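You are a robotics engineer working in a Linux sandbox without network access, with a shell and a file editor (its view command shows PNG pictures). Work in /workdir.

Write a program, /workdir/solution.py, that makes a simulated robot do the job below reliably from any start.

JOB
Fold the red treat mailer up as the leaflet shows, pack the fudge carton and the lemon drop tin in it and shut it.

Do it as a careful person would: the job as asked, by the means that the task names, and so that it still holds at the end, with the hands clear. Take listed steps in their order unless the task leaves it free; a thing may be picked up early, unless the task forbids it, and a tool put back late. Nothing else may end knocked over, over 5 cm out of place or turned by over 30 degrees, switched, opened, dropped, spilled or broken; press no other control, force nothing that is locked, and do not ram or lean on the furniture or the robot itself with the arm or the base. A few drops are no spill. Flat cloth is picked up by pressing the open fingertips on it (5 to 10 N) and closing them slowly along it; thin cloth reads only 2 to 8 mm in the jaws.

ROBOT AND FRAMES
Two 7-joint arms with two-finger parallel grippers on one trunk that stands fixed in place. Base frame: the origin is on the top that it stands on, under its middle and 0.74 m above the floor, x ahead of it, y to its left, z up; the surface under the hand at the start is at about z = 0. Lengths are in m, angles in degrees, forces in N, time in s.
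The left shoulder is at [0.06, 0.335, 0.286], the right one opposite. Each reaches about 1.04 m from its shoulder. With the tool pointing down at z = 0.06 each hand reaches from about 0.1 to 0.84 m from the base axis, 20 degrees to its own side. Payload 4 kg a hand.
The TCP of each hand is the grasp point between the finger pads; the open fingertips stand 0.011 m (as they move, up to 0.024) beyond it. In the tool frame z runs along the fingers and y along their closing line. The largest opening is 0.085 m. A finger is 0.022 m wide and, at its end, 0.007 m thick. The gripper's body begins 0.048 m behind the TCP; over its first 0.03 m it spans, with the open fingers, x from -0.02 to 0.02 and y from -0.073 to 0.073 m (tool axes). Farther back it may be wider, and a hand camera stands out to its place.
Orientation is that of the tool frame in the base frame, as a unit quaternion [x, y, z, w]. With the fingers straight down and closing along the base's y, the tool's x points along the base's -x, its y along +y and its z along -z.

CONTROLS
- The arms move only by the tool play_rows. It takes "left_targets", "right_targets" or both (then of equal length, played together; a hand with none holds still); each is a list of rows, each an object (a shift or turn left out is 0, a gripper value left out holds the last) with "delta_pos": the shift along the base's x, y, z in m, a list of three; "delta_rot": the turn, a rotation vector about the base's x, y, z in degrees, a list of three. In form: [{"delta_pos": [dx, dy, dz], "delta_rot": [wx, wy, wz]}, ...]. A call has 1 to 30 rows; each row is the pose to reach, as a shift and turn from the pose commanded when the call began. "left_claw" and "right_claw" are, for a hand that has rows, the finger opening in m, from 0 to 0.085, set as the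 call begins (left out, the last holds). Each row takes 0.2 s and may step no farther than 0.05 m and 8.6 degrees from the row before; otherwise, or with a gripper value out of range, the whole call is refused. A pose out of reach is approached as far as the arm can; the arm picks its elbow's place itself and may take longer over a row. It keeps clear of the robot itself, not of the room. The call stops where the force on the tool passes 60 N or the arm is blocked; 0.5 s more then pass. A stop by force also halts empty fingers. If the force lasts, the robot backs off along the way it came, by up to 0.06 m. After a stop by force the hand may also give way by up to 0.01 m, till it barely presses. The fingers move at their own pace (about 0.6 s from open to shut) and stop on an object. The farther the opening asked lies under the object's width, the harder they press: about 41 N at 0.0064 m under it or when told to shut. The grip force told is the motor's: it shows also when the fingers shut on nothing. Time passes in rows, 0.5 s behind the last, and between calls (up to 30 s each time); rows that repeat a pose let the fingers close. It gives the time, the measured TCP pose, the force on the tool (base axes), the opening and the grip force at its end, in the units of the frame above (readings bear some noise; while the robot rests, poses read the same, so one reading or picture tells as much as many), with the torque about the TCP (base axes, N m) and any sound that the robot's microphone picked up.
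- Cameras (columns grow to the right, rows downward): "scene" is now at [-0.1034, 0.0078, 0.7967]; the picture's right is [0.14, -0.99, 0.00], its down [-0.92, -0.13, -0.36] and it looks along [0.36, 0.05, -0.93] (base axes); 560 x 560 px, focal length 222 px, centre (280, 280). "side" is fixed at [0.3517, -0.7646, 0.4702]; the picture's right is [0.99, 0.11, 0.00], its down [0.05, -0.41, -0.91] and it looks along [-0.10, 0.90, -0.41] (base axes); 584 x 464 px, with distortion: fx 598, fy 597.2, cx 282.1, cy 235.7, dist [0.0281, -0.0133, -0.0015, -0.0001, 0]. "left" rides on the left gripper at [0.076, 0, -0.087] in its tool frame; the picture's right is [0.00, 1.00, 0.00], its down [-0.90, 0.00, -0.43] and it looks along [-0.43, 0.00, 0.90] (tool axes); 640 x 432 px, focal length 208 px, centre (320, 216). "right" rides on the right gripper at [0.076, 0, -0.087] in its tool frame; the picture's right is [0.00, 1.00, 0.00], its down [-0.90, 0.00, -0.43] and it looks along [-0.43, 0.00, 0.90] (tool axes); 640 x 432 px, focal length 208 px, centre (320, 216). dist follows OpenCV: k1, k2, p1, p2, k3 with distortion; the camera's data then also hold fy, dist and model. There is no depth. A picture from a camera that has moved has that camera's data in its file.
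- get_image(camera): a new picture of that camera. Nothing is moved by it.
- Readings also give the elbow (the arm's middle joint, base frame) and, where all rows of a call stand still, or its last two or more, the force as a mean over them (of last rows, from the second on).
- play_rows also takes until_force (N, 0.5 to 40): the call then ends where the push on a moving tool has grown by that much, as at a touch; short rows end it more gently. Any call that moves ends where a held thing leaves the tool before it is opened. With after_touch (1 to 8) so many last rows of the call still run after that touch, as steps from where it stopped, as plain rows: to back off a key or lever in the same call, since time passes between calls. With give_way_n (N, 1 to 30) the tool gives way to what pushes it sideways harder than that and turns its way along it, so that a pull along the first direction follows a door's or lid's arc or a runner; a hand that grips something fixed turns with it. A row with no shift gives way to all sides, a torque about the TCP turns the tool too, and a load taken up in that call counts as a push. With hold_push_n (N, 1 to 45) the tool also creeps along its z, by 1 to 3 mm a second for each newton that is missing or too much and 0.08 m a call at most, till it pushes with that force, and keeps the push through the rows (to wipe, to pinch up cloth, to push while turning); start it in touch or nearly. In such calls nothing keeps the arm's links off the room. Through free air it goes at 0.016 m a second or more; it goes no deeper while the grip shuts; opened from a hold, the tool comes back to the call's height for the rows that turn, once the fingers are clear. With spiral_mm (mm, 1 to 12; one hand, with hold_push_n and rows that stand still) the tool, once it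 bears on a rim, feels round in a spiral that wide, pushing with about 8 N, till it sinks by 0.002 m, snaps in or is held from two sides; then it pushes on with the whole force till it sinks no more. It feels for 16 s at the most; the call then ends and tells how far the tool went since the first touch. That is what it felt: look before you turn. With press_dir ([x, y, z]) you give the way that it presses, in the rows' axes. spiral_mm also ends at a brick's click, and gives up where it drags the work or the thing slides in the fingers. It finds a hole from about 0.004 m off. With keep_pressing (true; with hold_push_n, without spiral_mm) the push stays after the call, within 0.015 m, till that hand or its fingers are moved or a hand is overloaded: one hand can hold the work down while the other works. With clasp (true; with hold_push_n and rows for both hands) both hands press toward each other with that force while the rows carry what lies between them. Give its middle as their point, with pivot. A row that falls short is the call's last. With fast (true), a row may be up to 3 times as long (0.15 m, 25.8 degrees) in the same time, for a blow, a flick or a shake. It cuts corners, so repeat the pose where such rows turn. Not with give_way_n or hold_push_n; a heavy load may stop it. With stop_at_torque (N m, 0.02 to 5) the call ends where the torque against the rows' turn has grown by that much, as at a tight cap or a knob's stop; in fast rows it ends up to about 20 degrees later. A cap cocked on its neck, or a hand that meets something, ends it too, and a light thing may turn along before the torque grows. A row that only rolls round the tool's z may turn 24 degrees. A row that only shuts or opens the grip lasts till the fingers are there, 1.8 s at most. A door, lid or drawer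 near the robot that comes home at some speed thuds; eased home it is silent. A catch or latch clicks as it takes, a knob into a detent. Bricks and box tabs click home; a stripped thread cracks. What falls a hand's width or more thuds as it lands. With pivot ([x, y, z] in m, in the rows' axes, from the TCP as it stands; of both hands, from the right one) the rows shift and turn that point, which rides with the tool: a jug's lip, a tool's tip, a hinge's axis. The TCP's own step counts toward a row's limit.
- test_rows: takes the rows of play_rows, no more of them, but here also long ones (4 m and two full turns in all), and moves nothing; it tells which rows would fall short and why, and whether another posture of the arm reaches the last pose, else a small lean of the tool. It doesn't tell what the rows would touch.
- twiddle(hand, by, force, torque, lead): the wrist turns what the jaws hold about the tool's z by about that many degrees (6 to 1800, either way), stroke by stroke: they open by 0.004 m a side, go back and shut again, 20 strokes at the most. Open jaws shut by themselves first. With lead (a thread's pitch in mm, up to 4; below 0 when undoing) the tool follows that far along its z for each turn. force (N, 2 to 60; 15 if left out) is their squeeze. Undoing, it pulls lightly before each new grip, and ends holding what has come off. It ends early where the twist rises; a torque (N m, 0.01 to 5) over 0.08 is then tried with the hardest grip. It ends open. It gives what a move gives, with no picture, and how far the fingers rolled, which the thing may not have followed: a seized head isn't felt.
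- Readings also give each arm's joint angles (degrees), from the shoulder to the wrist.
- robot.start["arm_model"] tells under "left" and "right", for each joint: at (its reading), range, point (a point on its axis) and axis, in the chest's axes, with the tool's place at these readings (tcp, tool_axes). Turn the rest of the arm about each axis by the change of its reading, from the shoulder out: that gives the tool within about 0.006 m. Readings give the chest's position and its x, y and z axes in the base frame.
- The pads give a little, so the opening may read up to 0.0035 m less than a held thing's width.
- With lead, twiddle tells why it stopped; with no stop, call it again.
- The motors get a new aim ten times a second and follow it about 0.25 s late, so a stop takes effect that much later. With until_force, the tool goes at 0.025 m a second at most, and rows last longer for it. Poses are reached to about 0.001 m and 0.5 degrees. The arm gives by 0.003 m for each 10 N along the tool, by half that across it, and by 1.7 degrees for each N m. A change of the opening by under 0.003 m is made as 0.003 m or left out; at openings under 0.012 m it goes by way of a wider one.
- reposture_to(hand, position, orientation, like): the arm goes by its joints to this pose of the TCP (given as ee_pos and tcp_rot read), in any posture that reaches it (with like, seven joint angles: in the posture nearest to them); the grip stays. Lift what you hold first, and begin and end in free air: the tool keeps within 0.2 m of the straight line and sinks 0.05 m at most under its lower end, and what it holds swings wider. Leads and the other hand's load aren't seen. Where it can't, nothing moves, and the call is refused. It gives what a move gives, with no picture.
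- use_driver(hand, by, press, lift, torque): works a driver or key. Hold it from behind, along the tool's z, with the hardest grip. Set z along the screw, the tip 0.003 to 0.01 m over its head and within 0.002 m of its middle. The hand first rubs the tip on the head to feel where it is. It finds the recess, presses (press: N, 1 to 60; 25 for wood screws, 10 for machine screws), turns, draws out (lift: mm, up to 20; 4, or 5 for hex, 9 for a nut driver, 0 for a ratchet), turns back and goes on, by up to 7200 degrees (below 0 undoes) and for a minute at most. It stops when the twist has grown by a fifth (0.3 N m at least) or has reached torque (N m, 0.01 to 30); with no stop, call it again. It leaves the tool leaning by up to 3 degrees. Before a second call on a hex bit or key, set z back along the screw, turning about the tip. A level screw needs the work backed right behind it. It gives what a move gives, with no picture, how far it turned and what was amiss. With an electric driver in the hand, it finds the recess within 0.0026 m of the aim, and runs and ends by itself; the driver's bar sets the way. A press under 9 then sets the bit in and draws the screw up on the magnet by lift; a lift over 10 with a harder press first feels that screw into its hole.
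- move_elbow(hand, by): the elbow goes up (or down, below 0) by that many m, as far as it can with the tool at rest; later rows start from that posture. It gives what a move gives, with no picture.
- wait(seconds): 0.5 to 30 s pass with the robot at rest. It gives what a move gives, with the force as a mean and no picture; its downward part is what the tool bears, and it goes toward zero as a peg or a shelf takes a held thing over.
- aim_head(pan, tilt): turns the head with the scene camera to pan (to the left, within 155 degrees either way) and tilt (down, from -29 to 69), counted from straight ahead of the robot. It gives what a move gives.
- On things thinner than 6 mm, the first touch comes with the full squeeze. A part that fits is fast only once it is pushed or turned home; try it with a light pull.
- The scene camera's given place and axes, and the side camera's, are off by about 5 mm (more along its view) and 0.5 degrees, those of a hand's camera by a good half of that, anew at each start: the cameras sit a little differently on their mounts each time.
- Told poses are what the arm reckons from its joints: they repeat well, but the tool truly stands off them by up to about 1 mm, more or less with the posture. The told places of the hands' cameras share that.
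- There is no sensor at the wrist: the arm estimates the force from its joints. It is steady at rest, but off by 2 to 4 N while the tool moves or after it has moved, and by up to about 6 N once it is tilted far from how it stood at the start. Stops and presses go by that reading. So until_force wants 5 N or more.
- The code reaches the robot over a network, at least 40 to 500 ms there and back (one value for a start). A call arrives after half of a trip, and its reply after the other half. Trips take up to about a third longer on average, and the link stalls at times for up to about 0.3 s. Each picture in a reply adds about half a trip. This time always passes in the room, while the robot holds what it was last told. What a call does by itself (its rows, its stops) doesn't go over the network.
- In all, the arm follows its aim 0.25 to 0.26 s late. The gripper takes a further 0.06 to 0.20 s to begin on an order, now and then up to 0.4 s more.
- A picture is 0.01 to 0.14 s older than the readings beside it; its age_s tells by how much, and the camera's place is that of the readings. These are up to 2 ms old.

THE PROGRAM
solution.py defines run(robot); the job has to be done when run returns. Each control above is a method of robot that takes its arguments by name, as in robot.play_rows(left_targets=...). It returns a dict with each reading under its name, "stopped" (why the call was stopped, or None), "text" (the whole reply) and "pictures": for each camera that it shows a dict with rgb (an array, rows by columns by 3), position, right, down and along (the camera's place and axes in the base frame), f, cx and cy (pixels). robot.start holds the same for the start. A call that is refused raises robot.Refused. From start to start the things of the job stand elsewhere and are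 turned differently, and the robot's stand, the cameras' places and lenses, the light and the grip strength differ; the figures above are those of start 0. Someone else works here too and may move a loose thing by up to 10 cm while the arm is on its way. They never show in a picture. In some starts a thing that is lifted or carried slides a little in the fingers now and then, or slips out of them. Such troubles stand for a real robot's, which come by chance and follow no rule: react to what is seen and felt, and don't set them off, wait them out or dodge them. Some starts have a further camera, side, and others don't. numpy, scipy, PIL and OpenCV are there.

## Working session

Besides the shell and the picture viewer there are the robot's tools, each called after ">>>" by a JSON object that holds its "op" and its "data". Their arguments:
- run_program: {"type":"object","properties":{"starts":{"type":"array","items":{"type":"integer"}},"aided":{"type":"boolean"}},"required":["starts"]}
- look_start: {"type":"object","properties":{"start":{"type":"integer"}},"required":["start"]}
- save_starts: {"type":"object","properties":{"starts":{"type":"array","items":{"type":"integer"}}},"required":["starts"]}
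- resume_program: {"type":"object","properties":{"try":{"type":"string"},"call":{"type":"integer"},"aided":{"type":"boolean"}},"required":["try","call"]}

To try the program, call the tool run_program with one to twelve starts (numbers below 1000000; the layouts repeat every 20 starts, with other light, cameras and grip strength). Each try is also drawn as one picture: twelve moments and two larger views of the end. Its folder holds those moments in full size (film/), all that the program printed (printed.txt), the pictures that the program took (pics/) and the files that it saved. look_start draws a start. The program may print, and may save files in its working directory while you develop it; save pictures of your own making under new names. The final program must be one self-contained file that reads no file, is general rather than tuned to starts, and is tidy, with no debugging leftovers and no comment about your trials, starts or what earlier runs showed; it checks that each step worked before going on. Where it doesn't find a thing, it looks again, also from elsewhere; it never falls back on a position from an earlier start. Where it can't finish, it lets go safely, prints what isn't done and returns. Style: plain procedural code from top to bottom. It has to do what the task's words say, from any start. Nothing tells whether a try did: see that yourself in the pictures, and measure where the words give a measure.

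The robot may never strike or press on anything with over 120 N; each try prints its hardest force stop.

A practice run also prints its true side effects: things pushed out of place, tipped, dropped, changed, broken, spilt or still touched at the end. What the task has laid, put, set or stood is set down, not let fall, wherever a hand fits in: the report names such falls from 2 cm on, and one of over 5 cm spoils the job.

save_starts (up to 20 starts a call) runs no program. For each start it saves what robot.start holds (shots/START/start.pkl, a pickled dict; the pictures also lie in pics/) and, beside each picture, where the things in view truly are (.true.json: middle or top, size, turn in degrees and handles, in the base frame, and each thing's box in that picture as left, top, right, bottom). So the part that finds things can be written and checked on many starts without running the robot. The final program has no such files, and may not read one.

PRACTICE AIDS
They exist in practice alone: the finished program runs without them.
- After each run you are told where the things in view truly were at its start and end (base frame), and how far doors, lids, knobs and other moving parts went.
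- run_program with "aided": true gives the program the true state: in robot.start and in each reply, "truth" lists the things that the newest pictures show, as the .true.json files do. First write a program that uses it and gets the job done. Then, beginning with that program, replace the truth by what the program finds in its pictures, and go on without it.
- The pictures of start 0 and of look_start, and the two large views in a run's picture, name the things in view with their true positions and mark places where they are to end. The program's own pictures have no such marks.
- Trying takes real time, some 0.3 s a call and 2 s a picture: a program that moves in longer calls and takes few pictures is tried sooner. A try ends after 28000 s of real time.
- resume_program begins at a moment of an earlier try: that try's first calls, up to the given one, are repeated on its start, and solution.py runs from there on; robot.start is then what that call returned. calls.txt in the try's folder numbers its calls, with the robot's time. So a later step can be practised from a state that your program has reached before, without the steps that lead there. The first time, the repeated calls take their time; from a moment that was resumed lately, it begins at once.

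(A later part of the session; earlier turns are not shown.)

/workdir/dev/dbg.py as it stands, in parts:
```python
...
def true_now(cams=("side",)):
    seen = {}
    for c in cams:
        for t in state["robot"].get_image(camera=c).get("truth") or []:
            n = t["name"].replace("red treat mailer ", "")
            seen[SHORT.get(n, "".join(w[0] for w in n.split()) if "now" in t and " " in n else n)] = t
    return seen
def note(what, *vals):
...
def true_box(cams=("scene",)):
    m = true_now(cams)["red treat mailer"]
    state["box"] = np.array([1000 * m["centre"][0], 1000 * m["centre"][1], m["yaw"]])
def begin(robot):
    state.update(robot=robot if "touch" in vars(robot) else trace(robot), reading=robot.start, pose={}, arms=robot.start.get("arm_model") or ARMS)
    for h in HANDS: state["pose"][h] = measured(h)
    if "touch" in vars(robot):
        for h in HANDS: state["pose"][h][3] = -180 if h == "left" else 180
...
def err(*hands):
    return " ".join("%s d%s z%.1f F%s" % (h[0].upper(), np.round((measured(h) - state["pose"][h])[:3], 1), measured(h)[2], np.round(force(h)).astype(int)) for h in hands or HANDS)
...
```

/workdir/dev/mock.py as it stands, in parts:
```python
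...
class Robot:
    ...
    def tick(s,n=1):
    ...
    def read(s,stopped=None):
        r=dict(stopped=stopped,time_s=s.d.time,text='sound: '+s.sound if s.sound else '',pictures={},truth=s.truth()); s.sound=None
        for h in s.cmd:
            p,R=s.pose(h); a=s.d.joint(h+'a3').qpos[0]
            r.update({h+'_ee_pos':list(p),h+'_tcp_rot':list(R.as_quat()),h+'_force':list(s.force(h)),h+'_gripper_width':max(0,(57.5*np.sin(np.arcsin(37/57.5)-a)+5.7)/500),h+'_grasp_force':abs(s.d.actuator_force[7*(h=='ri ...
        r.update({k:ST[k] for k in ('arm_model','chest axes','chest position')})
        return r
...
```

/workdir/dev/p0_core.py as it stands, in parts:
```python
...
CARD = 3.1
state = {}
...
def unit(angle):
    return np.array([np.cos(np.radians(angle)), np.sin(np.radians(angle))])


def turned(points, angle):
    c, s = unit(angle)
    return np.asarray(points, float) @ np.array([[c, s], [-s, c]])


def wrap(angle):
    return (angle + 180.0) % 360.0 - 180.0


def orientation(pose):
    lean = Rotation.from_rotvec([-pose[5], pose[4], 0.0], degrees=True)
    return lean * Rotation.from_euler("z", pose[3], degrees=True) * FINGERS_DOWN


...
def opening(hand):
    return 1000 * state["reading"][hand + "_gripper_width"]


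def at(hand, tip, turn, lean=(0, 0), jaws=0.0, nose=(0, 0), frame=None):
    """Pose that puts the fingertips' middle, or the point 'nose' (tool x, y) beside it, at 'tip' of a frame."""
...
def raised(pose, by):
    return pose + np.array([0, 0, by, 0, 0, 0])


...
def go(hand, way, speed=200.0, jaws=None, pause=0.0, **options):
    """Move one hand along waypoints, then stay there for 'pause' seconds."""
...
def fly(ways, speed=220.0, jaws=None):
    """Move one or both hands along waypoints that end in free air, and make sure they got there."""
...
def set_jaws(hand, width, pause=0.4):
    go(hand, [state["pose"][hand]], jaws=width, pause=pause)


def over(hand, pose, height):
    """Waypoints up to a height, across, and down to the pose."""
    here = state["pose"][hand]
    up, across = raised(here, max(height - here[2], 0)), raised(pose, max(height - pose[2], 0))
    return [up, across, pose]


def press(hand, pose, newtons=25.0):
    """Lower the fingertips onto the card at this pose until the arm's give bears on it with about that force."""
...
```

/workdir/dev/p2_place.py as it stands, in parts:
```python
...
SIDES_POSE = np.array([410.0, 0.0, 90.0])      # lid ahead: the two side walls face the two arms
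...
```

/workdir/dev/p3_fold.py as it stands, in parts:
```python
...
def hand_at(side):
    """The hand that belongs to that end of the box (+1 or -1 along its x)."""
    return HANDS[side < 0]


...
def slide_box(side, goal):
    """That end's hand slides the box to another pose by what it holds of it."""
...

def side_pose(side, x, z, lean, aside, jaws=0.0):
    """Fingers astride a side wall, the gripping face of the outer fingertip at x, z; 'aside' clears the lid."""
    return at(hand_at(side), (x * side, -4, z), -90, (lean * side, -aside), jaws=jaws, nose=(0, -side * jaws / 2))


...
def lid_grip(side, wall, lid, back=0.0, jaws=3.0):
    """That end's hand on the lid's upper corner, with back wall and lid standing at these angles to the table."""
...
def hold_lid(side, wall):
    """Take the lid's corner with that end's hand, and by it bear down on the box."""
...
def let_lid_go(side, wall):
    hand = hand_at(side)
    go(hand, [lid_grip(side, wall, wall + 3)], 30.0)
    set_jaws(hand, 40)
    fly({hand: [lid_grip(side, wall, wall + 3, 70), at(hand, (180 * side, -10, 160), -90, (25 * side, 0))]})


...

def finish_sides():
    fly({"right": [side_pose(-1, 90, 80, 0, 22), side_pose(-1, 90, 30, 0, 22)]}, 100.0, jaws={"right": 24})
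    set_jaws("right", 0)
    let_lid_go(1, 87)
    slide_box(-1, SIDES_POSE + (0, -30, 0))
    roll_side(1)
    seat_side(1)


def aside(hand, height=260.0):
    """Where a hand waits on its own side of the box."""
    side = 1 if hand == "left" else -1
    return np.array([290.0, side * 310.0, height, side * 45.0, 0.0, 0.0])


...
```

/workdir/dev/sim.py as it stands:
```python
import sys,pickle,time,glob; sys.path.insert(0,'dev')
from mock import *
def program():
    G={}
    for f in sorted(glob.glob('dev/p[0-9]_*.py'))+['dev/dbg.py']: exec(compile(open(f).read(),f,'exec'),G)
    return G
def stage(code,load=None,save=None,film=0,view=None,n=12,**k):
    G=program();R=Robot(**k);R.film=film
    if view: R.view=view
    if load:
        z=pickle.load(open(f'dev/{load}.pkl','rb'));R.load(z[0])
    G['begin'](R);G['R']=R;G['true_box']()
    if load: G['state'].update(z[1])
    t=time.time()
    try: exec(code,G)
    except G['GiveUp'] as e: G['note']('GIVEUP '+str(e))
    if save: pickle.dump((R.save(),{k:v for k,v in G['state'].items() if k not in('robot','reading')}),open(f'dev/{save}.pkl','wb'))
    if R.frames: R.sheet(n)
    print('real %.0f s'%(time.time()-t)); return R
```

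```bash
cd /workdir && python3 - <<'E'
import re
p='dev/p3_fold.py';s=open(p).read()
s=s.replace('''def side_pose(side, x, z, lean, aside, jaws=0.0):''','''def side_pose(side, x, z, lean, aside, jaws=0.0, y=-4.0):''').replace("(x * side, -4, z), -90","(x * side, y, z), -90")
s=s.replace('''def finish_sides():
    fly({"right": [side_pose(-1, 90, 80, 0, 22), side_pose(-1, 90, 30, 0, 22)]}, 100.0, jaws={"right": 24})
    set_jaws("right", 0)
''','''def hold_side(side, y=-4.0):
    """Pinch a finished side wall."""
    hand = hand_at(side)
    fly({hand: [side_pose(side, 90, 80, 0, 22, y=y), side_pose(side, 90, 30, 0, 22, y=y)]}, 120.0, jaws={hand: 28})
    set_jaws(hand, 0)


def let_side_go(side):
    hand = hand_at(side)
    set_jaws(hand, 26, 0.2)
    fly({hand: [raised(state["pose"][hand], 55)]})


def finish_sides():
    hold_side(-1)
''')
open(p,'w').write(s)
open('dev/p4_shut.py','w').write('''
# ---------------------------------------------------------------- packing and shutting

LID_HINGE = np.array([51.4, 59.6])
WIDTHS = {"carton": 42.0, "tin": 51.0}
GRIP_LEVEL = 7.0


def tilt_lid(side, lid):
    """Swing the held lid to this angle from the table behind it, bearing down on the box."""
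    go(hand_at(side), [raised(lid_grip(side, 90, lid), -3)], 60.0)


def pick(hand, name):
    x, y, yaw = find_item(name)
    turn = -90.0 if hand == "right" else 90.0
    if name == "carton":
        turn += wrap(2 * (yaw - turn)) / 2
    pose = at(hand, (0, 0, GRIP_LEVEL), turn, jaws=WIDTHS[name], frame=(x, y, 0))
    fly({hand: over(hand, raised(pose, 25), 140)}, jaws={hand: 80})
    go(hand, [pose], 80.0)
    set_jaws(hand, 0, 0.6)
    note("picked", opening(hand))
    go(hand, [raised(pose, 95)], carrying=True)


def pack(side, name, x):
    hand = hand_at(side)
    pick(hand, name)

    def spot(x, z):
        return at(hand, (x, -3, z), 90 - 90 * side, jaws=WIDTHS[name])
    go(hand, [spot(190 * side, 90), spot(x, 90), spot(x, 28)], carrying=True)
    go(hand, [spot(x, 11)], 20.0, until_force=6)
    note("lowered", err(hand))
    go(hand, [raised(state["pose"][hand], 2)], 20.0, jaws=WIDTHS[name] + 6, pause=0.4)
    fly({hand: [spot(x, 90)]})
    note("packed")


def tuck_pose(hand, lid, fold, x=0.0, reach=38.0):
    """Shut fingers on the tuck flap's outer face; the lid stands at 90 and is shut at 180."""
    crease = LID_HINGE + 99.7 * unit(lid)
    y, z = crease + reach * unit(lid + fold) + CARD / 2 * unit(lid + fold - 90)
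    return at(hand, (x, y, z + (52 - reach) * max(unit(lid + fold)[1], 0)), -90, (0, -3), nose=(-11, 0))


def fold_tuck(side):
    hand = hand_at(side)
    way = [tuck_pose(hand, 90, fold, 15 * side) for fold in np.linspace(25, 122, 9)]
    fly({hand: [at(hand, (40 * side, -70, 110), 90 - 90 * side), at(hand, (15 * side, -70, 225), -90), raised(way[0], 12)]},
        jaws={hand: 0})
    go(hand, way, 70.0, pause=0.6)
    note("tuck", err(hand))
    fly({hand: [way[5], way[2], raised(way[2], 15), at(hand, (150 * side, 0, 215), 90 - 90 * side, (20 * side, 0))]}, 150.0)


def wing_pose(side, x, y, jaws):
    """Fingers from the side, the inner corner of the front finger's gripping face at x, y."""
    return at(hand_at(side), (x * side, y, 116), 90 - 90 * side, (48 * side, 0), jaws=jaws, nose=(-11, side * jaws / 2))


def fold_wing(side):
    """Push the wing forward, then slide the jaws over lid and wing like a clip and close them a little."""
    hand = hand_at(side)
    fly({hand: [raised(wing_pose(side, 160, 30, 0), 20), wing_pose(side, 150, 78, 0), wing_pose(side, 108, 78, 0)]},
        jaws={hand: 0})
    go(hand, [wing_pose(side, x, y, 0) for x, y in ((110, 62), (109, 46), (103, 32), (92, 23))], 70.0)
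    note("wing out", err(hand))
    go(hand, [wing_pose(side, 92, 23, 34)], 60.0, jaws=34, pause=0.2)
    go(hand, [wing_pose(side, x, y, 34) for x, y in ((75, 21), (62, 21), (50, 23))], 60.0)
    note("wing in", err(hand))
    go(hand, [wing_pose(side, 44, 34.5, 18.5)], 40.0, jaws=18.5, pause=3.0)
    note("wing", opening(hand), err(hand))
    go(hand, [wing_pose(side, 54, 21, 36)], 40.0, jaws=36)
    fly({hand: [wing_pose(side, 70, 19, 36), wing_pose(side, 125, 19, 36)]}, 80.0)
    note("wing free")


def shut_lid():
    def backstop(y, z):
        return at("left", (0, y, z), 90, (0, 25), jaws=60, nose=(-11, 0))
    way = [tuck_pose("right", lid, fold) for lid, fold in (
        (90, 55), (100, 63), (115, 64), (130, 66), (140, 75), (143, 90), (143, 103), (146, 112), (151, 112), (156, 111))]
    fly({"left": [at("left", (170, 110, 130), 45, (15, 15)), backstop(95, 70), backstop(54, 50)],
         "right": [at("right", (-150, -30, 225), -135), raised(way[0], 25)]}, jaws={"left": 60, "right": 0})
    for part in (way[:3], way[3:5], way[5:8], way[8:]):
        go("right", part, 60.0)
        note("steer", err())
    fly({"right": [at("right", (0, -75, 66), -90), at("right", (0, -70, 112), -90), at("right", (0, -32, 112), -90)]}, 100.0)
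    note("entered")
    go("right", [at("right", (0, -34, 66), -90)], 50.0)
    press("right", at("right", (0, -34, 59), -90), 12)
    go("right", [state["pose"]["right"]], pause=6.0)
    note("home", err())
    fly({"right": [at("right", (0, -34, 130), -90), aside("right")], "left": [backstop(70, 60), backstop(80, 140), aside("left")]})
    note("shut")


def pack_all():
    fly({"left": [side_pose(1, 150, 130, 15, 15)]})
    hold_lid(1, 87)
    let_side_go(-1)
    fly({"right": [at("right", (-190, -20, 110), 180)]})
    slide_box(1, np.array([410.0, -50, 65]))
    tilt_lid(1, 90)
    tilt_lid(1, 64)
    note("tilted")
    pack(-1, "carton", -27)
    pack(-1, "tin", 49)


def fold_lid():
    tilt_lid(1, 90)
    go("left", [lid_grip(1, 90, 90)], 30.0)
    fly({"right": [at("right", (-30, -70, 100), 180)]})
    slide_box(1, SIDES_POSE + (0, 0, 0))
    tilt_lid(1, 90)
    fold_tuck(-1)
    fold_wing(-1)
    fly({"right": [side_pose(-1, 125, 100, 20, 15, y=-40)]})
    hold_side(-1, -22)
    let_lid_go(1, 88)
    fold_wing(1)
    let_side_go(-1)
''')
s=open('dev/dbg.py').read()
s=s.replace("def begin(robot):",'''def find_item(name):
    t = true_now(("scene",))[{"carton": "fudge carton", "tin": "lemon drop tin"}[name]]
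    return 1000 * t["centre"][0], 1000 * t["centre"][1], t["yaw"]
def items_at():
    T = true_now(("scene", "side", "left", "right")); m = T["red treat mailer"]; out = ""
    for n in ("fudge carton", "lemon drop tin"):
        if n in T: out += " %s %s z%.0f yaw %.0f" % (n[:5], np.round(turned(1000 * (np.array(T[n]["centre"][:2]) - m["centre"][:2]), -m["yaw"])), 1000 * T[n]["centre"][2], wrap(T[n]["yaw"] - m["yaw"]))
    print(out)
def begin(robot):''')
open('dev/dbg.py','w').write(s)
E
cat > t.py <<'E'
import sys; sys.path.insert(0,'dev')
from sim import *
stage('''
ONLY[0]="^(lid|tf|[rl]lw)";true_box()
pack_all();items_at()''',load='sides',save='packed')
stage('''
ONLY[0]="^(lid|tf|[rl]lw)"
fold_lid();items_at()''',load='packed',save='winged')
stage('''
ONLY[0]="^(lid|tf|[rl]lw)"
shut_lid();items_at()''',load='winged',film=2,view=(0,3,1.0))
E
python3 t.py
```

```text
 342 lid gripped 2.5 L d[-0.3  0.2  0.3] z147.2 F[-2  1  1] | off -0.2 -1.3 -0.4 tilt 0 lid=8 tf=34 || Rpada~low:14 Rpadb~liw:29 Lpada~rlw:5 Lpadb~rlw:5
 351 slid  | off 0.2 -3.0 0.2 tilt 0 lid=8 tf=34 || Lpada~rlw:5 Lpadb~rlw:5 Rpada~low:9 Rpadb~liw:15
 353 tilted  | off 0.0 -6.5 -0.1 tilt 4 lid=-17 tf=34 || Lpada~rlw:4 Lpadb~rlw:6
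 365 picked 40.8 | off -0.2 -12.0 -0.1 tilt 9 lid=-12 tf=34 || Rwrist~HOLE:109 Lpada~rlw:4 Lpadb~rlw:5 Rq4~LIMIT:10 Rwrist~WIDE:6 Rq7~LIMIT:154 Rpada~carton:14 Rpadb~carton:14
 378 lowered R d[0. 0. 0.] z37.9 F[0 0 1] | off -0.1 -13.1 -0.1 tilt 5 lid=-13 tf=34 || Rwrist~HOLE:95 Rwrist~WIDE:6 Lpada~rlw:5 Lpadb~rlw:5 Rpada~carton:14 Rpadb~carton:13 Rq7~LIMIT:194 Rq5~LIMIT:10
 380 packed  | off -0.1 -13.6 -0.2 tilt 6 lid=-11 tf=34 || Lpada~rlw:5 Lpadb~rlw:5 Rpada~carton:13 Rpadb~carton:13 Rq5~LIMIT:10
 386 picked 49.5 | off -0.1 -14.2 -0.1 tilt 7 lid=-11 tf=34 || Rwrist~WIDE:6 Lpada~rlw:4 Lpadb~rlw:5 Rq5~LIMIT:10 Rpada~tin:13 Rpadb~tin:13
 391 lowered R d[0. 0. 0.] z37.4 F[0 0 1] | off 0.1 -14.3 0.0 tilt 6 lid=-12 tf=34 || Rwrist~WIDE:6 Lpada~rlw:4 Lpadb~rlw:5 Rpada~tin:19 Rpadb~tin:12 Rq5~LIMIT:11 Rfola~lid:1
 394 packed  | off -0.2 -14.3 -0.2 tilt 6 lid=-11 tf=34 || Rfola~lid:4 Lpada~rlw:5 Lpadb~rlw:5 Rpada~tin:12 Rpadb~tin:9 Rq5~LIMIT:11 Rcoupb~fw:2
 fudge [-26.  11.] z17 yaw -0 lemon [49. 11.] z16 yaw -90
real 12 s
 400 slid  | off -0.4 -8.1 -0.2 tilt 0 lid=8 tf=21 || Lpada~rlw:7 Lpadb~rlw:5 Rcoupa~tf:5 Rback~left_coupa:14 Rq5~LIMIT:11
 409 tuck R d[ 1.3 -0.   0.7] z164.6 F[6 0 3] | off -1.8 -5.5 -1.9 tilt 1 lid=10 tf=115 || Lpada~rlw:5 Lpadb~rlw:5 Rq5~LIMIT:9
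 418 wing out R d[-0.6 -0.6  0. ] z123.9 F[-3 -2  0] | off 3.3 -13.7 3.2 tilt 0 lid=8 llw=66 rlw=2 tf=63 || Lpada~rlw:6 Lpadb~rlw:6 Rq5~LIMIT:78 Rwrist~WIDE:62 Rbkb~llw:2 Rpadb~llw:4
 421 wing in R d[ 0.3 -1.  -0.1] z123.2 F[ 2 -4  0] | off -0.1 -7.7 -0.6 tilt 0 lid=8 llw=109 tf=63 || Lpadb~rlw:6 Rpadb~llw:4 Rb~CURL:30 Lpada~rlw:5 Rq5~LIMIT:83 Rbkb~llw:3
 425 wing 18.6 R d[ 0.  -1.7  0.1] z124.1 F[ 0 -7  0] | off 1.5 -9.1 0.5 tilt 0 lid=8 llw=129 tf=63 || Rb~CURL:35 Lpada~rlw:6 Lpadb~rlw:5 Rpadb~llw:7 Rq5~LIMIT:85
 428 wing free  | off 1.2 -9.6 0.8 tilt 0 lid=8 llw=76 tf=63 || Rb~CURL:34 Lpada~rlw:4 Lpadb~rlw:6 Rpadb~llw:5 Rq5~LIMIT:84 Rwrist~WIDE:26 Rbkb~llw:1
 448 wing out L d[-0.3  0.9 -0.2] z123.7 F[-2  4 -1] | off 0.2 -9.8 -0.2 tilt 1 lid=14 llw=75 rlw=55 tf=62 || Rwrist~WIDE:18 Lpada~rlw:6 Lpadb~rlw:6 Rq5~LIMIT:66 Rpada~low:16 Rpadb~liw:33 Lwrist~WIDE:62 Lbka~rlw:3 Rback~tf:4
 452 wing in L d[0.1 4.1 1.5] z124.8 F[ 0 15  3] | off -2.4 -6.8 2.0 tilt 1 lid=13 llw=75 rlw=103 tf=60 || Rback~tf:6 Lpada~rlw:17 Rpada~low:19 Rpadb~liw:30 La~CURL:31 Lbka~rlw:8
 456 wing 18.3 L d[0.  3.6 2. ] z126.0 F[ 0 13  6] | off -3.6 -4.0 4.2 tilt 2 lid=18 llw=74 rlw=111 tf=56 || La~CURL:35 Rback~tf:6 Lpada~rlw:17 Rpada~low:25 Rpadb~liw:22
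 459 wing free  | off 0.6 -9.7 0.2 tilt 0 lid=4 llw=69 rlw=65 tf=53 || La~CURL:35 Rback~tf:1 Lpada~rlw:12 Rpada~low:24 Rpadb~liw:26 Lwrist~WIDE:26 Lbka~rlw:2
 fudge [-15.  13.] z12 yaw -2 lemon [59.  8.] z12 yaw -96
real 16 s
 476 steer L d[-0.   0.  -0.1] z62.4 F[0 0 0] R d[-0.1  0.   0.4] z176.2 F[0 0 2] | off 0.6 -10.0 0.2 tilt 0 lid=23 llw=69 rlw=63 tf=78 || Lwrist~WIDE:24 Lwrist~HOLE:28 Rq5~LIMIT:10 Lq4~LIMIT:4 Lq7~LIMIT:57
 478 steer L d[-0.   0.  -0.1] z62.4 F[0 0 0] R d[ 0.   0.  -0.2] z126.4 F[0 0 0] | off 0.5 -10.5 0.3 tilt 0 lid=5 llw=69 rlw=62 tf=63 || Rq5~LIMIT:2
 480 steer L d[-0.   0.  -0.1] z62.4 F[0 0 0] R d[ 0.   0.  -0.2] z101.7 F[0 0 0] | off 0.5 -10.6 0.3 tilt 0 lid=4 llw=69 rlw=62 tf=63 || Rq5~LIMIT:2
 481 steer L d[-0.   0.  -0.1] z62.4 F[0 0 0] R d[ 0.   0.  -0.2] z85.5 F[0 0 0] | off 0.5 -10.6 0.2 tilt 0 lid=3 llw=69 rlw=62 tf=63 || Rq5~LIMIT:1
 483 entered  | off 0.5 -10.6 0.2 tilt 0 lid=2 llw=69 rlw=62 tf=63 || 
 490 GIVEUP the right hand finds nothing to press on  | off 0.6 -9.8 0.3 tilt 7 lid=9 llw=69 rlw=62 tf=100 || Rback~tf:3
real 5 s
```

View /workdir/v.png

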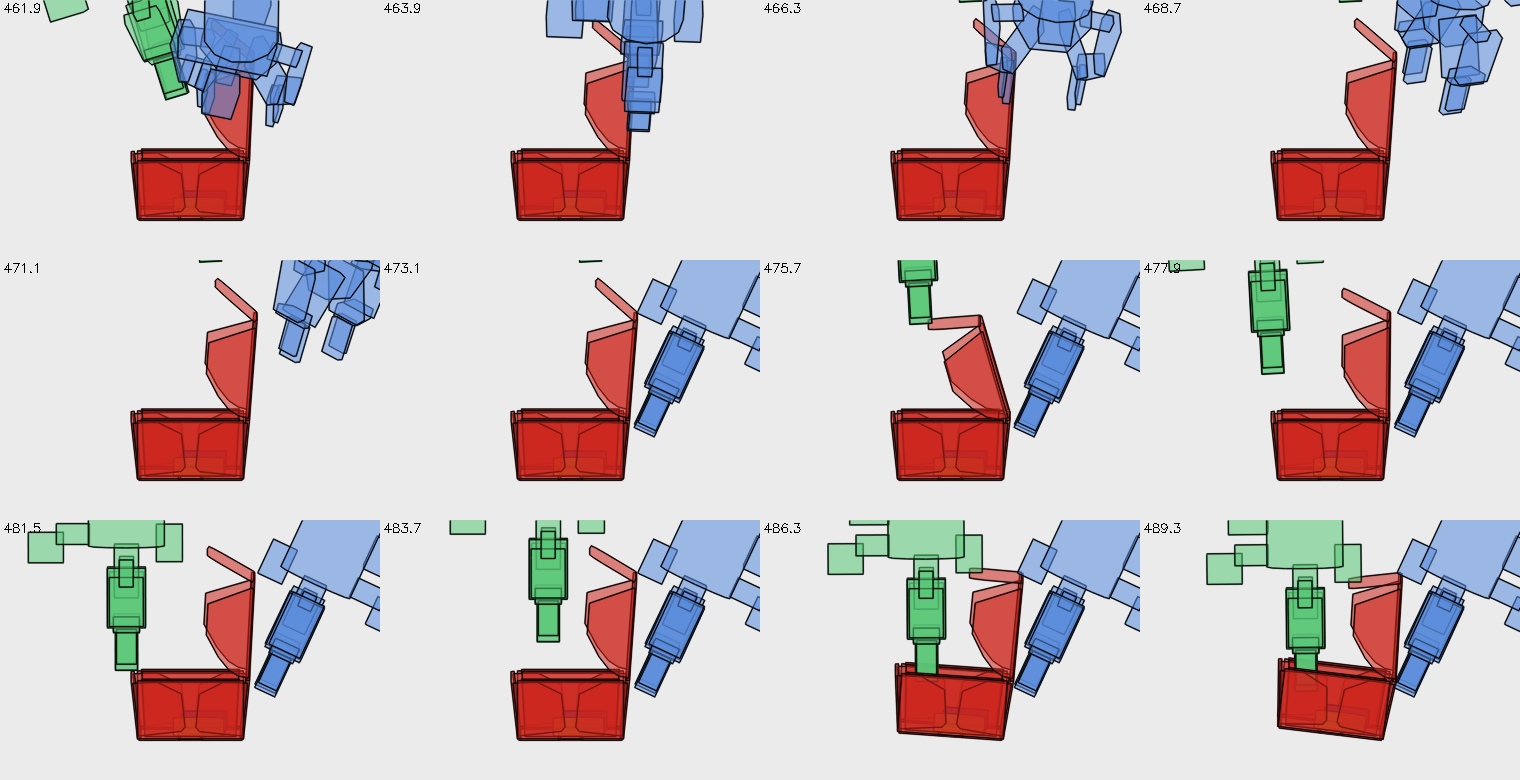

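```bash
cd /workdir && python3 - <<'E'
p='dev/p4_shut.py';s=open(p).read()
a=s.index("def wing_pose");b=s.index("def shut_lid")
s=s[:a]+'''def pin_lid(side):
    """Press on the lid's upper edge, which holds lid and box."""
    hand = hand_at(side)
    pose = at(hand, (10 * side, 49, 160.5), -90)
    fly({hand: [raised(pose, 30)]})
    press(hand, pose, 20)
    note("pinned", err())


def wing_pose(side, angle, clear=0.0):
    """Shut fingers on the outer face of a lid wing that is folded by this angle."""
    lean = (np.interp(angle, [30, 110], [35, 50]) * side, np.interp(angle, [0, 110], [0, -22]))
    along, normal = np.r_[unit(-angle) * (side, 1), 0], np.r_[unit(90 - angle) * (side, 1), 0]
    rot = orientation([0, 0, 0, 90 - 90 * side, *lean])
    thick = max(np.abs(rot.inv().apply(normal)[:2]) @ half + back * rot.inv().apply(normal)[2]
                for half, back in (((11, 7), 0), ((10, 12), 6.5)))
    tip = (82.0 * side, 51.4, 103) + np.interp(angle, [40, 100, 150], [36, 27, 32]) * along + (thick + CARD / 2 + clear) * normal
    return at(hand_at(side), tip, 90 - 90 * side, lean)


def fold_wing(side):
    """Sweep the wing round, well past square, so that it springs back to square."""
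    hand = hand_at(side)

    def outside(y, z):
        return at(hand, (165 * side, y, z), 90 - 90 * side, (33 * side, 0))
    fly({hand: [outside(78, 108), wing_pose(side, 0, 14)]}, jaws={hand: 0})
    go(hand, [wing_pose(side, angle) for angle in np.linspace(0, 162, 14)], 70.0, pause=3.0)
    note("wing", err())
    fly({hand: [wing_pose(side, 130), wing_pose(side, 105), wing_pose(side, 80, 8), outside(20, 108)]}, 150.0)
    note("wing free")


'''+s[b:]
s=s.replace('''    fly({hand: [at(hand, (40 * side, -70, 110), 90 - 90 * side), at(hand, (15 * side, -70, 225), -90), raised(way[0], 12)]},
        jaws={hand: 0})
''','''    fly({hand: [at(hand, (150 * side, 20, 225), 90 - 90 * side, (10 * side, 0)), raised(way[0], 12)]})
''').replace(", raised(way[2], 15), at(hand, (150 * side, 0, 215), 90 - 90 * side, (20 * side, 0))]}",", raised(way[2], 8)]}")
s=s.replace('''    turn = -90.0 if hand == "right" else 90.0
''','''    turn = -45.0 if hand == "right" else 45.0
''')
s=s.replace('''    fly({"left": [at("left", (170, 110, 130), 45, (15, 15)), backstop(95, 70), backstop(54, 50)],
         "right": [at("right", (-150, -30, 225), -135), raised(way[0], 25)]}, jaws={"left": 60, "right": 0})
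''','''    fly({"left": [at("left", (165, 90, 100), 0, (33, 0)), backstop(90, 60), backstop(54, 50)]}, jaws={"left": 60})
    fly({"right": [raised(state["pose"]["right"], 42), raised(way[0], 10)]}, 100.0)
''').replace("90, (0, 25), jaws=60, nose=(-11, 0))","-90, (0, 25), jaws=60, nose=(11, 0))")
a=s.index("def fold_lid")
s=s[:a]+'''def fold_lid():
    tilt_lid(1, 90)
    go("left", [lid_grip(1, 90, 90)], 30.0)
    fly({"right": [at("right", (-40, -10, 100), 180), at("right", (-170, -10, 100), 180, (-20, 0))]})
    slide_box(1, SIDES_POSE + (0, 20, 0))
    tilt_lid(1, 90)
    fold_wing(-1)
    fold_tuck(-1)
    pin_lid(-1)
    let_lid_go(1, 88)
    fold_wing(1)
'''
s=s.replace("raised(lid_grip(side, 90, lid), -3)","raised(lid_grip(side, 90, lid), -4)")
open(p,'w').write(s)
E
cat > t.py <<'E'
import sys; sys.path.insert(0,'dev')
from sim import *
LOCK='''
for j in ("fw","bw"): R.m.jnt_range[R.m.joint(j).id]=np.radians([89,90]); R.m.jnt_solimp[R.m.joint(j).id][:2]=.99,.999; R.m.jnt_solref[R.m.joint(j).id][0]=.005
ONLY[0]="^(lid|tf|[rl]lw)"
'''
stage(LOCK+'''
R.d.qpos[-14:]=[.44,-.32,.009,1,0,0,0,.335,-.32,.0085,1,0,0,0]
R.tick(30);true_box()
pack_all();items_at()''',load='sides',save='packed')
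stage(LOCK+'''
fold_lid();items_at()''',load='packed',save='winged')
stage(LOCK+'''
shut_lid();items_at()''',load='winged',film=2,view=(0,3,1.0))
E
python3 t.py
```

```text
 343 lid gripped 2.5 L d[ 0.4 -0.1  0.1] z147.1 F[ 2 -1  1] | off 0.0 0.5 0.3 tilt 0 lid=3 tf=34 || Rpada~low:15 Rpadb~liw:17 Lpada~rlw:6 Lpadb~rlw:4
 351 slid  | off 0.0 1.8 0.2 tilt 0 lid=3 tf=34 || Lpada~rlw:5 Lpadb~rlw:5 Rpada~low:11 Rpadb~liw:14
 354 tilted  | off 0.1 0.3 -0.1 tilt 2 lid=-22 tf=34 || Lpada~rlw:4 Lpadb~rlw:6
 360 picked 40.8 | off -0.1 -1.7 0.0 tilt 4 lid=-21 tf=34 || Lpada~rlw:3 Lpadb~rlw:6 Rpada~carton:14 Rpadb~carton:14
 367 lowered R d[0. 0. 0.] z46.5 F[-1  0  3] | off -0.0 -6.6 -0.1 tilt 6 lid=-19 tf=34 || Lpada~rlw:5 Lpadb~rlw:6 Rpada~carton:14 Rpadb~carton:14 Rfolb~fw:3
 370 packed  | off 0.4 -12.5 -0.1 tilt 13 lid=-12 tf=34 || Rfolb~fw:3 Lpada~rlw:5 Lpadb~rlw:5 Rpada~carton:14 Rpadb~carton:14
 376 picked 49.6 | off 0.7 -13.1 0.0 tilt 14 lid=-11 tf=33 || Lpada~rlw:5 Lpadb~rlw:5 Rpada~tin:13 Rpadb~tin:10
 382 lowered R d[0. 0. 0.] z41.3 F[-1  0  3] | off 0.9 -4.8 0.6 tilt 2 lid=-22 tf=33 || Lpada~rlw:5 Lpadb~rlw:6 Rpada~tin:13 Rpadb~tin:10 Rfolb~fw:7 Rfola~lid:2
 385 packed  | off 0.6 -12.9 -0.1 tilt 13 lid=-12 tf=33 || Rfolb~fw:4 Lpada~rlw:5 Lpadb~rlw:6 Rpada~tin:13 Rpadb~tin:10 Rfola~lid:8
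 fudge [-27.  10.] z22 yaw 179 lemon [49.  5.] z23 yaw -136
real 11 s
 392 slid  | off -0.5 -0.7 -0.4 tilt 0 tf=21 || Lpada~rlw:7 Lpadb~rlw:6 Rcoupa~tf:5 Rback~left_coupa:12 Rcoupa~lid:9
 402 wing L d[-0.9  0.8  2.9] z146.0 F[-3  0 12] R d[ 0.7 -1.1 -0.5] z116.4 F[ 2 -4  1] | off -1.0 1.5 -1.0 tilt 1 llw=154 tf=20 || Lpada~rlw:5 Lpadb~rlw:6 Rbkb~llw:2 Rpadb~llw:4 Rpada~llw:8
 404 wing free  | off -0.3 0.3 -0.3 tilt 0 llw=92 tf=20 || Lpada~rlw:5 Lpadb~rlw:5 Rpada~llw:3
 412 tuck R d[ 1.4 -0.1  0.1] z163.9 F[6 0 3] | off -1.7 3.9 -2.5 tilt 0 llw=92 tf=117 || Lpada~rlw:6 Lpadb~rlw:5 Lbka~tf:1
 416 pinned L d[-1.3  0.4  2.6] z145.7 F[-5 -1 12] R d[ 1.3 -0.2  7. ] z184.0 F[ 5 -1 26] | off 0.1 0.5 -0.6 tilt 0 llw=92 tf=90 || Lpada~rlw:5 Lpadb~rlw:5
 432 wing L d[ 0.   1.1 -0.8] z116.1 F[ 1  4 -3] R d[ 0.4 -0.6  1. ] z178.0 F[ 1 -3  6] | off -21.0 31.5 -5.6 tilt 2 lid=24 llw=92 rlw=127 tf=69 || Lpada~rlw:8 Lpadb~rlw:10 Lwrist~WIDE:13 Lbka~rlw:6 Lbkb~rlw:2
 434 wing free  | off -20.9 31.6 -5.6 tilt 2 lid=25 llw=92 rlw=79 tf=68 || Lwrist~WIDE:13 Lpadb~rlw:4 Lpada~rlw:1
 fudge [-31.  20.] z13 yaw 177 lemon [44.  7.] z13 yaw -140
real 13 s
 438 GIVEUP a hand was stopped on its way: force  | off -29.8 38.4 -5.6 tilt 0 lid=25 llw=92 rlw=77 tf=63 || Lwrist~WIDE:13 Lwrist~HOLE:15 Lq4~LIMIT:5 Lpada~rlw:1 Lbka~lid:5 La~CURL:14 Lvis~right_coupb:43 Lcam~right_coupb:2
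real 1 s
```

```bash
cd /workdir && cat > t.py <<'E'
import sys; sys.path.insert(0,'dev')
from sim import *
LOCK='''
for j in ("fw","bw"): R.m.jnt_range[R.m.joint(j).id]=np.radians([89,90]); R.m.jnt_solimp[R.m.joint(j).id][:2]=.99,.999; R.m.jnt_solref[R.m.joint(j).id][0]=.005
ONLY[0]="^(lid|tf|[rl]lw)"
'''
stage(LOCK+'''
tilt_lid(1, 90)
go("left", [lid_grip(1, 90, 90)], 30.0)
fly({"right": [at("right", (-170, -10, 100), 180, (-20, 0))]})
slide_box(1, SIDES_POSE + (0, 20, 0))
tilt_lid(1, 90)
fold_wing(-1)
fold_tuck(-1)''',load='packed',save='tucked')
stage(LOCK+'''
pin_lid(-1)
let_lid_go(1, 88)
note("let go",err("right"))
fly({"left": [at("left", (165, 78, 108), 0, (33, 0)), wing_pose(1, 0, 14)]}, jaws={"left": 0})
for a in range(0,170,20): go("left",[wing_pose(1,a)],70.); note("w",a,err("right"))
''',load='tucked')
E
python3 t.py
```

```text
 392 slid  | off -0.5 -0.7 -0.4 tilt 0 tf=20 || Lpada~rlw:7 Lpadb~rlw:6 Rcoupa~tf:5 Rback~left_coupa:12 Rcoupa~lid:7
 402 wing L d[-0.9  0.8  3. ] z146.0 F[-3  0 13] R d[ 0.7 -1.1 -0.5] z116.4 F[ 2 -4  1] | off -1.0 1.5 -1.1 tilt 1 llw=154 tf=20 || Lpada~rlw:6 Lpadb~rlw:6 Rbkb~llw:2 Rpadb~llw:4 Rpada~llw:8
 404 wing free  | off -0.4 0.3 -0.3 tilt 0 llw=92 tf=20 || Lpada~rlw:5 Lpadb~rlw:5 Rpada~llw:3
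 411 tuck R d[ 1.4 -0.1  0.1] z163.9 F[6 0 3] | off -1.8 4.0 -2.6 tilt 0 llw=92 tf=117 || Lpada~rlw:6 Lpadb~rlw:5 Lbka~tf:1
real 7 s
 416 pinned L d[-1.3  0.4  2.7] z145.7 F[-5 -2 12] R d[ 1.3 -0.2  6.9] z184.0 F[ 5 -1 26] | off 0.1 0.5 -0.6 tilt 0 llw=92 tf=90 || Lpada~rlw:5 Lpadb~rlw:5
 422 let go R d[ 0.4 -0.1  0.5] z177.5 F[1 0 5] | off -0.2 4.7 -1.2 tilt 23 lid=36 llw=92 tf=78 || Lpada~rlw:5 Lpadb~rlw:5
 427 w 0 R d[ 0.6 -0.1  0.8] z177.8 F[1 0 6] | off -0.2 4.6 -1.3 tilt 22 lid=35 llw=92 rlw=14 tf=78 || Lwrist~WIDE:13 Lbka~rlw:2
 428 w 20 R d[ 0.7 -0.2  1.2] z178.2 F[ 2 -1  7] | off -2.5 6.4 -5.3 tilt 20 lid=34 llw=92 rlw=18 tf=77 || Lbka~rlw:3
 429 w 40 R d[ 0.7 -0.5  1.2] z178.3 F[ 2 -2  7] | off -5.6 16.2 -12.4 tilt 14 lid=32 llw=92 rlw=20 tf=73 || Lbka~rlw:4
 430 w 60 R d[ 1.1 -0.9  3.2] z180.2 F[ 4 -4 14] | off -6.5 16.3 -13.0 tilt 9 lid=25 llw=92 rlw=38 tf=75 || Lbka~rlw:5 Lpada~rlw:7
 431 w 80 R d[ 0.8 -0.8  3.7] z180.7 F[ 2 -4 15] | off -6.7 16.4 -13.1 tilt 8 lid=23 llw=92 rlw=64 tf=75 || Lpada~rlw:7
 432 w 100 R d[ 0.4 -1.3  2.3] z179.3 F[ 1 -6 11] | off -8.2 16.6 -14.1 tilt 11 lid=29 llw=92 rlw=87 tf=74 || Lpada~rlw:6 Lpadb~rlw:8
 433 w 120 R d[ 0.2 -1.5  2.4] z179.4 F[-1 -7 11] | off -12.2 15.0 -16.5 tilt 12 lid=29 llw=92 rlw=115 tf=74 || Lpadb~rlw:11
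 434 w 140 R d[ 0.2 -1.1  1.3] z178.3 F[ 0 -5  7] | off -17.1 20.9 -15.5 tilt 10 lid=30 llw=92 rlw=129 tf=71 || Lpadb~rlw:11 Lbkb~rlw:2
 435 w 160 R d[ 0.2 -0.5 -0.1] z176.9 F[ 0 -2  3] | off -30.3 38.6 -6.8 tilt 0 lid=24 llw=92 rlw=102 tf=66 || Lpadb~rlw:8
real 6 s
```

```bash
cd /workdir && cat > t.py <<'E'
import sys; sys.path.insert(0,'dev')
from sim import *
LOCK='''
for j in ("fw","bw"): R.m.jnt_range[R.m.joint(j).id]=np.radians([89,90]); R.m.jnt_solimp[R.m.joint(j).id][:2]=.99,.999; R.m.jnt_solref[R.m.joint(j).id][0]=.005
ONLY[0]="^(lid|tf|[rl]lw)"
'''
stage(LOCK+'''
R.d.qpos[-14:]=[.44,-.32,.009,1,0,0,0,.335,-.32,.0085,1,0,0,0]
R.tick(30);true_box()
fly({"left": [side_pose(1, 150, 130, 15, 15)]})
hold_lid(1, 87)
let_side_go(-1)
tilt_lid(1, 90); note("a",err("left"))
for l in (80,72,64): tilt_lid(1, l); note("a",err("left"))
for i in range(3): go("left",[state["pose"]["left"]],pause=4); note("a",err("left"))
''',load='sides',film=2,view=(0,3,1.0),n=4)
E
python3 t.py
```

```text
 343 lid gripped 2.5 L d[ 0.4 -0.1  0.1] z147.1 F[ 2 -1  1] | off 0.0 0.5 0.3 tilt 0 lid=3 tf=34 || Rpada~low:15 Rpadb~liw:17 Lpada~rlw:6 Lpadb~rlw:4
 346 a L d[-0.7  0.3  3.7] z146.8 F[-4 -2 14] | off -0.1 1.6 0.1 tilt 0 tf=34 || Lpada~rlw:5 Lpadb~rlw:6 Rpada~low:11 Rpadb~liw:14
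 347 a L d[-1.1  0.3  3.8] z145.6 F[-4 -2 15] | off 0.0 1.3 0.3 tilt 0 lid=-9 tf=34 || Lpada~rlw:4 Lpadb~rlw:6
 349 a L d[-1.5  0.4  4.1] z142.9 F[-6 -2 15] | off -0.1 1.8 0.0 tilt 0 lid=-17 tf=34 || Lwrist~HOLE:23 Lpada~rlw:4 Lpadb~rlw:6 Lq4~LIMIT:7
 350 a L d[-2.   0.8  4.2] z138.5 F[-7  0 16] | off 0.1 -0.2 -0.2 tilt 3 lid=-21 tf=34 || Lwrist~HOLE:65 Lpada~rlw:3 Lpadb~rlw:6 Lq4~LIMIT:15
 355 a L d[-1.9  0.5  4. ] z138.3 F[-7 -2 15] | off -0.1 -1.0 0.0 tilt 3 lid=-21 tf=34 || Lwrist~HOLE:65 Lpada~rlw:3 Lpadb~rlw:6 Lq4~LIMIT:15
 360 a L d[-1.6  0.4  3.4] z137.6 F[-6 -1 13] | off -0.1 -3.9 0.0 tilt 6 lid=-19 tf=34 || Lwrist~HOLE:65 Lpada~rlw:4 Lpadb~rlw:6 Lq4~LIMIT:15
 365 a L d[-1.2  0.3  2.5] z136.7 F[-4 -1  9] | off -0.1 -7.6 -0.1 tilt 9 lid=-15 tf=33 || Lwrist~HOLE:65 Lpada~rlw:4 Lpadb~rlw:5 Lq4~LIMIT:15
real 6 s
```

```bash
cd /workdir && python3 - <<'E'
p='dev/p4_shut.py';s=open(p).read()
a=s.index("def pin_lid");b=s.index("def pack_all")
s=s[:a]+'''def wing_pose(side, angle, give, clear=0.0):
    """Shut fingers on the outer face of a lid wing folded by this angle; at the last the lid leans back by 'give'."""
    back = np.interp(angle, [100, 162], [0, give])
    lean = (np.interp(angle, [30, 110], [35, 50]) * side, np.interp(angle, [0, 100], [0, -22]) + 0.7 * back)
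    lid = Rotation.from_rotvec([-back, 0, 0], degrees=True)
    along, normal = np.r_[unit(-angle) * (side, 1), 0], np.r_[unit(90 - angle) * (side, 1), 0]
    facing = orientation([0, 0, 0, 90 - 90 * side, *lean]).inv().apply(lid.apply(normal))
    thick = max(np.abs(facing[:2]) @ (11, 7), np.abs(facing[:2]) @ (10, 12) + 6.5 * facing[2])
    spot = np.interp(angle, [40, 100, 150], [33, 24, 26]) * along + (thick + CARD / 2 + clear) * normal
    tip = np.r_[82.0 * side, LID_HINGE] + lid.apply(spot + (0, 0, np.interp(angle, [40, 110], [42, 28])))
    return at(hand_at(side), tip, 90 - 90 * side, lean)


def fold_wing(side, give):
    """Sweep the wing round, well past square, so that it springs back to square."""
    hand = hand_at(side)

    def outside(y, z):
        return at(hand, (165 * side, y, z), 90 - 90 * side, (30 * side, 0))
    fly({hand: [outside(20, 110), outside(80, 105), wing_pose(side, 0, give, 18)]}, jaws={hand: 0})
    go(hand, [wing_pose(side, angle, give) for angle in np.linspace(0, 162, 14)], 70.0, pause=3.0)
    note("wing", err(hand))
    fly({hand: [wing_pose(side, angle, give, clear) for angle, clear in ((140, 0), (120, 0), (100, 2), (80, 8))] + [outside(20, 108)]}, 150.0)
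    note("wing free")


def shut_lid(side):
    """That end's hand holds the side wall and will steer the lid; the other hand backs the box."""
    hand, other = hand_at(side), hand_at(-side)

    def behind(y, z, lean):
        return at(other, (0, y, z), 90, (0, lean), jaws=60, nose=(-11, 0))
    fly({other: [at(other, (-165 * side, 110, 140), 90 + 45 * side, (0, 20)), behind(110, 130, 30)]}, jaws={other: 60})
    go(other, [behind(60, 130, 30), behind(38, 128, 30)], 100.0)
    fly({other: [behind(62, 125, 30), behind(66, 70, 28), behind(54.5, 48, 28)]}, 120.0)
    note("backed")
    let_side_go(side)
    way = [tuck_pose(hand, lid, fold) for lid, fold in (
        (92, 55), (100, 63), (115, 64), (130, 66), (140, 75), (143, 90), (143, 103), (146, 112), (151, 112), (156, 111))]
    fly({hand: [at(hand, (40 * side, -50, 215), -90, (0, -5)), raised(way[0], 15)]}, jaws={hand: 0})
    for part in (way[:2], way[2:3], way[3:5], way[5:8], way[8:]):
        go(hand, part, 60.0)
        note("steer", err())
    fly({hand: [at(hand, (0, -75, 66), -90), at(hand, (0, -70, 112), -90), at(hand, (0, -32, 112), -90)]}, 100.0)
    note("entered")
    go(hand, [at(hand, (0, -34, 66), -90)], 50.0)
    press(hand, at(hand, (0, -34, 59), -90), 12)
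    go(hand, [state["pose"][hand]], pause=6.0)
    note("home", err())
    fly({hand: [at(hand, (0, -34, 130), -90), aside(hand)], other: [behind(70, 60, 28), behind(90, 140, 20), aside(other)]})
    note("shut")


'''+s[b:]
a=s.index("def fold_lid")
s=s[:a]+'''def fold_lid():
    fly({"right": [at("right", (-170, -20, 100), 180, (-10, 0))]})
    tilt_lid(1, 90)
    go("left", [lid_grip(1, 90, 90)], 30.0)
    slide_box(1, SIDES_POSE + (0, 10, 0))
    tilt_lid(1, 90)
    fold_wing(-1, 0)
    fold_tuck(-1)
    fly({"right": [at("right", (-30, -50, 195), -90), side_pose(-1, 90, 130, 0, 22, y=-60)]})
    hold_side(-1, -28)
    let_lid_go(1, 88)
    fold_wing(1, 30)
    fly({"left": [at("left", (200, 20, 150), 0, (10, 0))]})
    slide_box(-1, np.array([400.0, -20, 0]))
'''
s=s.replace("go(hand_at(side), [raised(lid_grip(side, 90, lid), -4)], 60.0)","""pose = lid_grip(side, 90, lid)
    pose[:3] += np.r_[(90 - lid) / 9 * unit(state["box"][2] + 90), -4]
    go(hand_at(side), [pose], 60.0)""")
open(p,'w').write(s)
E
cat > t.py <<'E'
import sys; sys.path.insert(0,'dev')
from sim import *
LOCK='''
for j in ("fw","bw"): R.m.jnt_range[R.m.joint(j).id]=np.radians([89,90]); R.m.jnt_solimp[R.m.joint(j).id][:2]=.99,.999; R.m.jnt_solref[R.m.joint(j).id][0]=.005
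ONLY[0]="^(lid|tf|[rl]lw)"
'''
stage(LOCK+'''
R.d.qpos[-14:]=[.44,-.32,.009,1,0,0,0,.335,-.32,.0085,1,0,0,0]
R.tick(30);true_box()
pack_all();items_at()''',load='sides',save='packed')
stage(LOCK+'''
fold_lid();items_at()''',load='packed',save='winged')
stage(LOCK+'''
shut_lid(-1);items_at()''',load='winged',film=2,view=(0,3,1.0))
E
python3 t.py
```

```text
 343 lid gripped 2.5 L d[ 0.4 -0.1  0.1] z147.1 F[ 2 -1  1] | off 0.0 0.5 0.3 tilt 0 lid=3 tf=34 || Rpada~low:15 Rpadb~liw:17 Lpada~rlw:6 Lpadb~rlw:4
 351 slid  | off 0.0 1.8 0.2 tilt 0 lid=3 tf=34 || Lpada~rlw:5 Lpadb~rlw:5 Rpada~low:11 Rpadb~liw:14
 354 tilted  | off 0.1 0.8 -0.2 tilt 4 lid=-20 tf=34 || Lpada~rlw:5 Lpadb~rlw:6
 360 picked 40.8 | off -0.1 -0.4 0.0 tilt 5 lid=-19 tf=34 || Lpada~rlw:4 Lpadb~rlw:6 Rpada~carton:14 Rpadb~carton:14
 367 lowered R d[0. 0. 0.] z46.9 F[0 0 3] | off 0.0 -3.8 0.0 tilt 5 lid=-20 tf=34 || Lpada~rlw:6 Lpadb~rlw:6 Rpada~carton:14 Rpadb~carton:14 Rfolb~fw:5
 370 packed  | off 0.3 -9.8 -0.1 tilt 13 lid=-12 tf=34 || Rfolb~fw:3 Lpada~rlw:5 Lpadb~rlw:5 Rpada~carton:14 Rpadb~carton:14
 376 picked 49.6 | off 0.6 -10.5 0.0 tilt 14 lid=-11 tf=34 || Lpada~rlw:4 Lpadb~rlw:5 Rpada~tin:13 Rpadb~tin:10
 383 lowered R d[0. 0. 0.] z38.9 F[-1  0  4] | off 0.8 -0.4 0.6 tilt 1 lid=-24 tf=34 || Lpada~rlw:4 Lpadb~rlw:6 Rpada~tin:13 Rpadb~tin:10 Rfolb~fw:8
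 385 packed  | off 0.6 -10.3 0.0 tilt 13 lid=-12 tf=33 || Rfolb~fw:4 Lpada~rlw:4 Lpadb~rlw:6 Rpada~tin:13 Rpadb~tin:10 Rfola~lid:7
 fudge [-27.   7.] z22 yaw 179 lemon [48.  0.] z24 yaw -136
real 11 s
 392 slid  | off -0.4 -1.1 -0.3 tilt 0 tf=33 || Lpada~rlw:5 Lpadb~rlw:5
 403 wing R d[ 0.7 -1.3 -0.9] z100.6 F[ 2 -4  0] | off 0.9 1.7 -0.9 tilt 0 lid=2 llw=151 tf=32 || Lpada~rlw:5 Lpadb~rlw:6 Rbkb~llw:3 Rpadb~llw:4 Rpada~llw:8
 405 wing free  | off 1.0 1.1 -0.6 tilt 0 llw=91 tf=32 || Lpada~rlw:4 Lpadb~rlw:5 Rpada~llw:4 Rpadb~llw:1
 412 tuck R d[ 1.7 -0.6  2.2] z166.1 F[ 7 -3 11] | off 0.2 2.1 -1.3 tilt 2 lid=4 llw=91 tf=114 || Lpada~rlw:6 Lpadb~rlw:5 Lbka~tf:17
 436 wing L d[-0.6  3.9  0.5] z108.2 F[-2 14  1] | off -10.2 14.1 11.2 tilt 1 lid=19 llw=90 rlw=134 tf=58 || Lbka~tf:14 Lpada~rlw:6 Lpadb~rlw:15 Rb~CURL:11 Rfolb~fw:6 Rpadb~liw:34 Rpada~low:45 Lbka~rlw:3 Rback~tf:8 Rbkb~fw:2
 438 wing free  | off 0.8 -1.7 0.3 tilt 0 lid=2 llw=90 rlw=79 tf=59 || Rback~tf:6 Lpadb~rlw:10 Rpada~low:39 Rpadb~liw:30 Lpada~rlw:3
 445 slid  | off 0.9 -0.4 0.3 tilt 0 lid=-5 llw=90 rlw=79 tf=59 || Rpada~low:19 Rpadb~liw:29
 fudge [-17.   4.] z12 yaw 177 lemon [56. -2.] z12 yaw -139
real 16 s
 453 backed  | off 0.9 -0.1 0.2 tilt 0 lid=6 llw=90 rlw=79 tf=59 || Rpada~low:14 Rpadb~liw:18
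 459 steer L d[-0.3  0.2 -0.4] z59.1 F[0 0 0] R d[ 0.3 -0.2 -0.7] z197.1 F[ 0 -1  1] | off 1.0 -0.6 0.4 tilt 0 lid=8 llw=90 rlw=79 tf=68 || Rpada~low:10 Rpadb~liw:9 Rfolb~fw:3
 460 steer L d[-0.3  0.2 -0.4] z59.1 F[0 0 0] R d[ 0.3  0.1 -0.7] z175.1 F[0 1 2] | off 1.0 -0.5 0.4 tilt 0 lid=23 llw=90 rlw=78 tf=71 || 
 462 steer L d[-0.3  0.2 -0.4] z59.1 F[0 0 0] R d[ 0.2 -0.1 -1.2] z125.4 F[0 0 0] | off 0.9 -0.7 0.5 tilt 0 lid=5 llw=90 rlw=78 tf=62 || 
 464 steer L d[-0.3  0.2 -0.4] z59.1 F[0 0 0] R d[ 0.2 -0.1 -1.2] z100.7 F[0 0 0] | off 0.9 -0.6 0.5 tilt 0 lid=4 llw=90 rlw=78 tf=62 || 
 465 steer L d[-0.3  0.2 -0.4] z59.1 F[0 0 0] R d[ 0.2 -0.1 -1.2] z84.5 F[0 0 0] | off 0.9 -0.6 0.5 tilt 0 lid=3 llw=90 rlw=78 tf=62 || 
 467 entered  | off 0.9 -0.6 0.5 tilt 0 lid=2 llw=90 rlw=78 tf=62 || 
 473 GIVEUP the right hand finds nothing to press on  | off 0.9 -0.3 0.5 tilt 1 llw=90 rlw=78 tf=101 || Rback~tf:5
real 6 s
```

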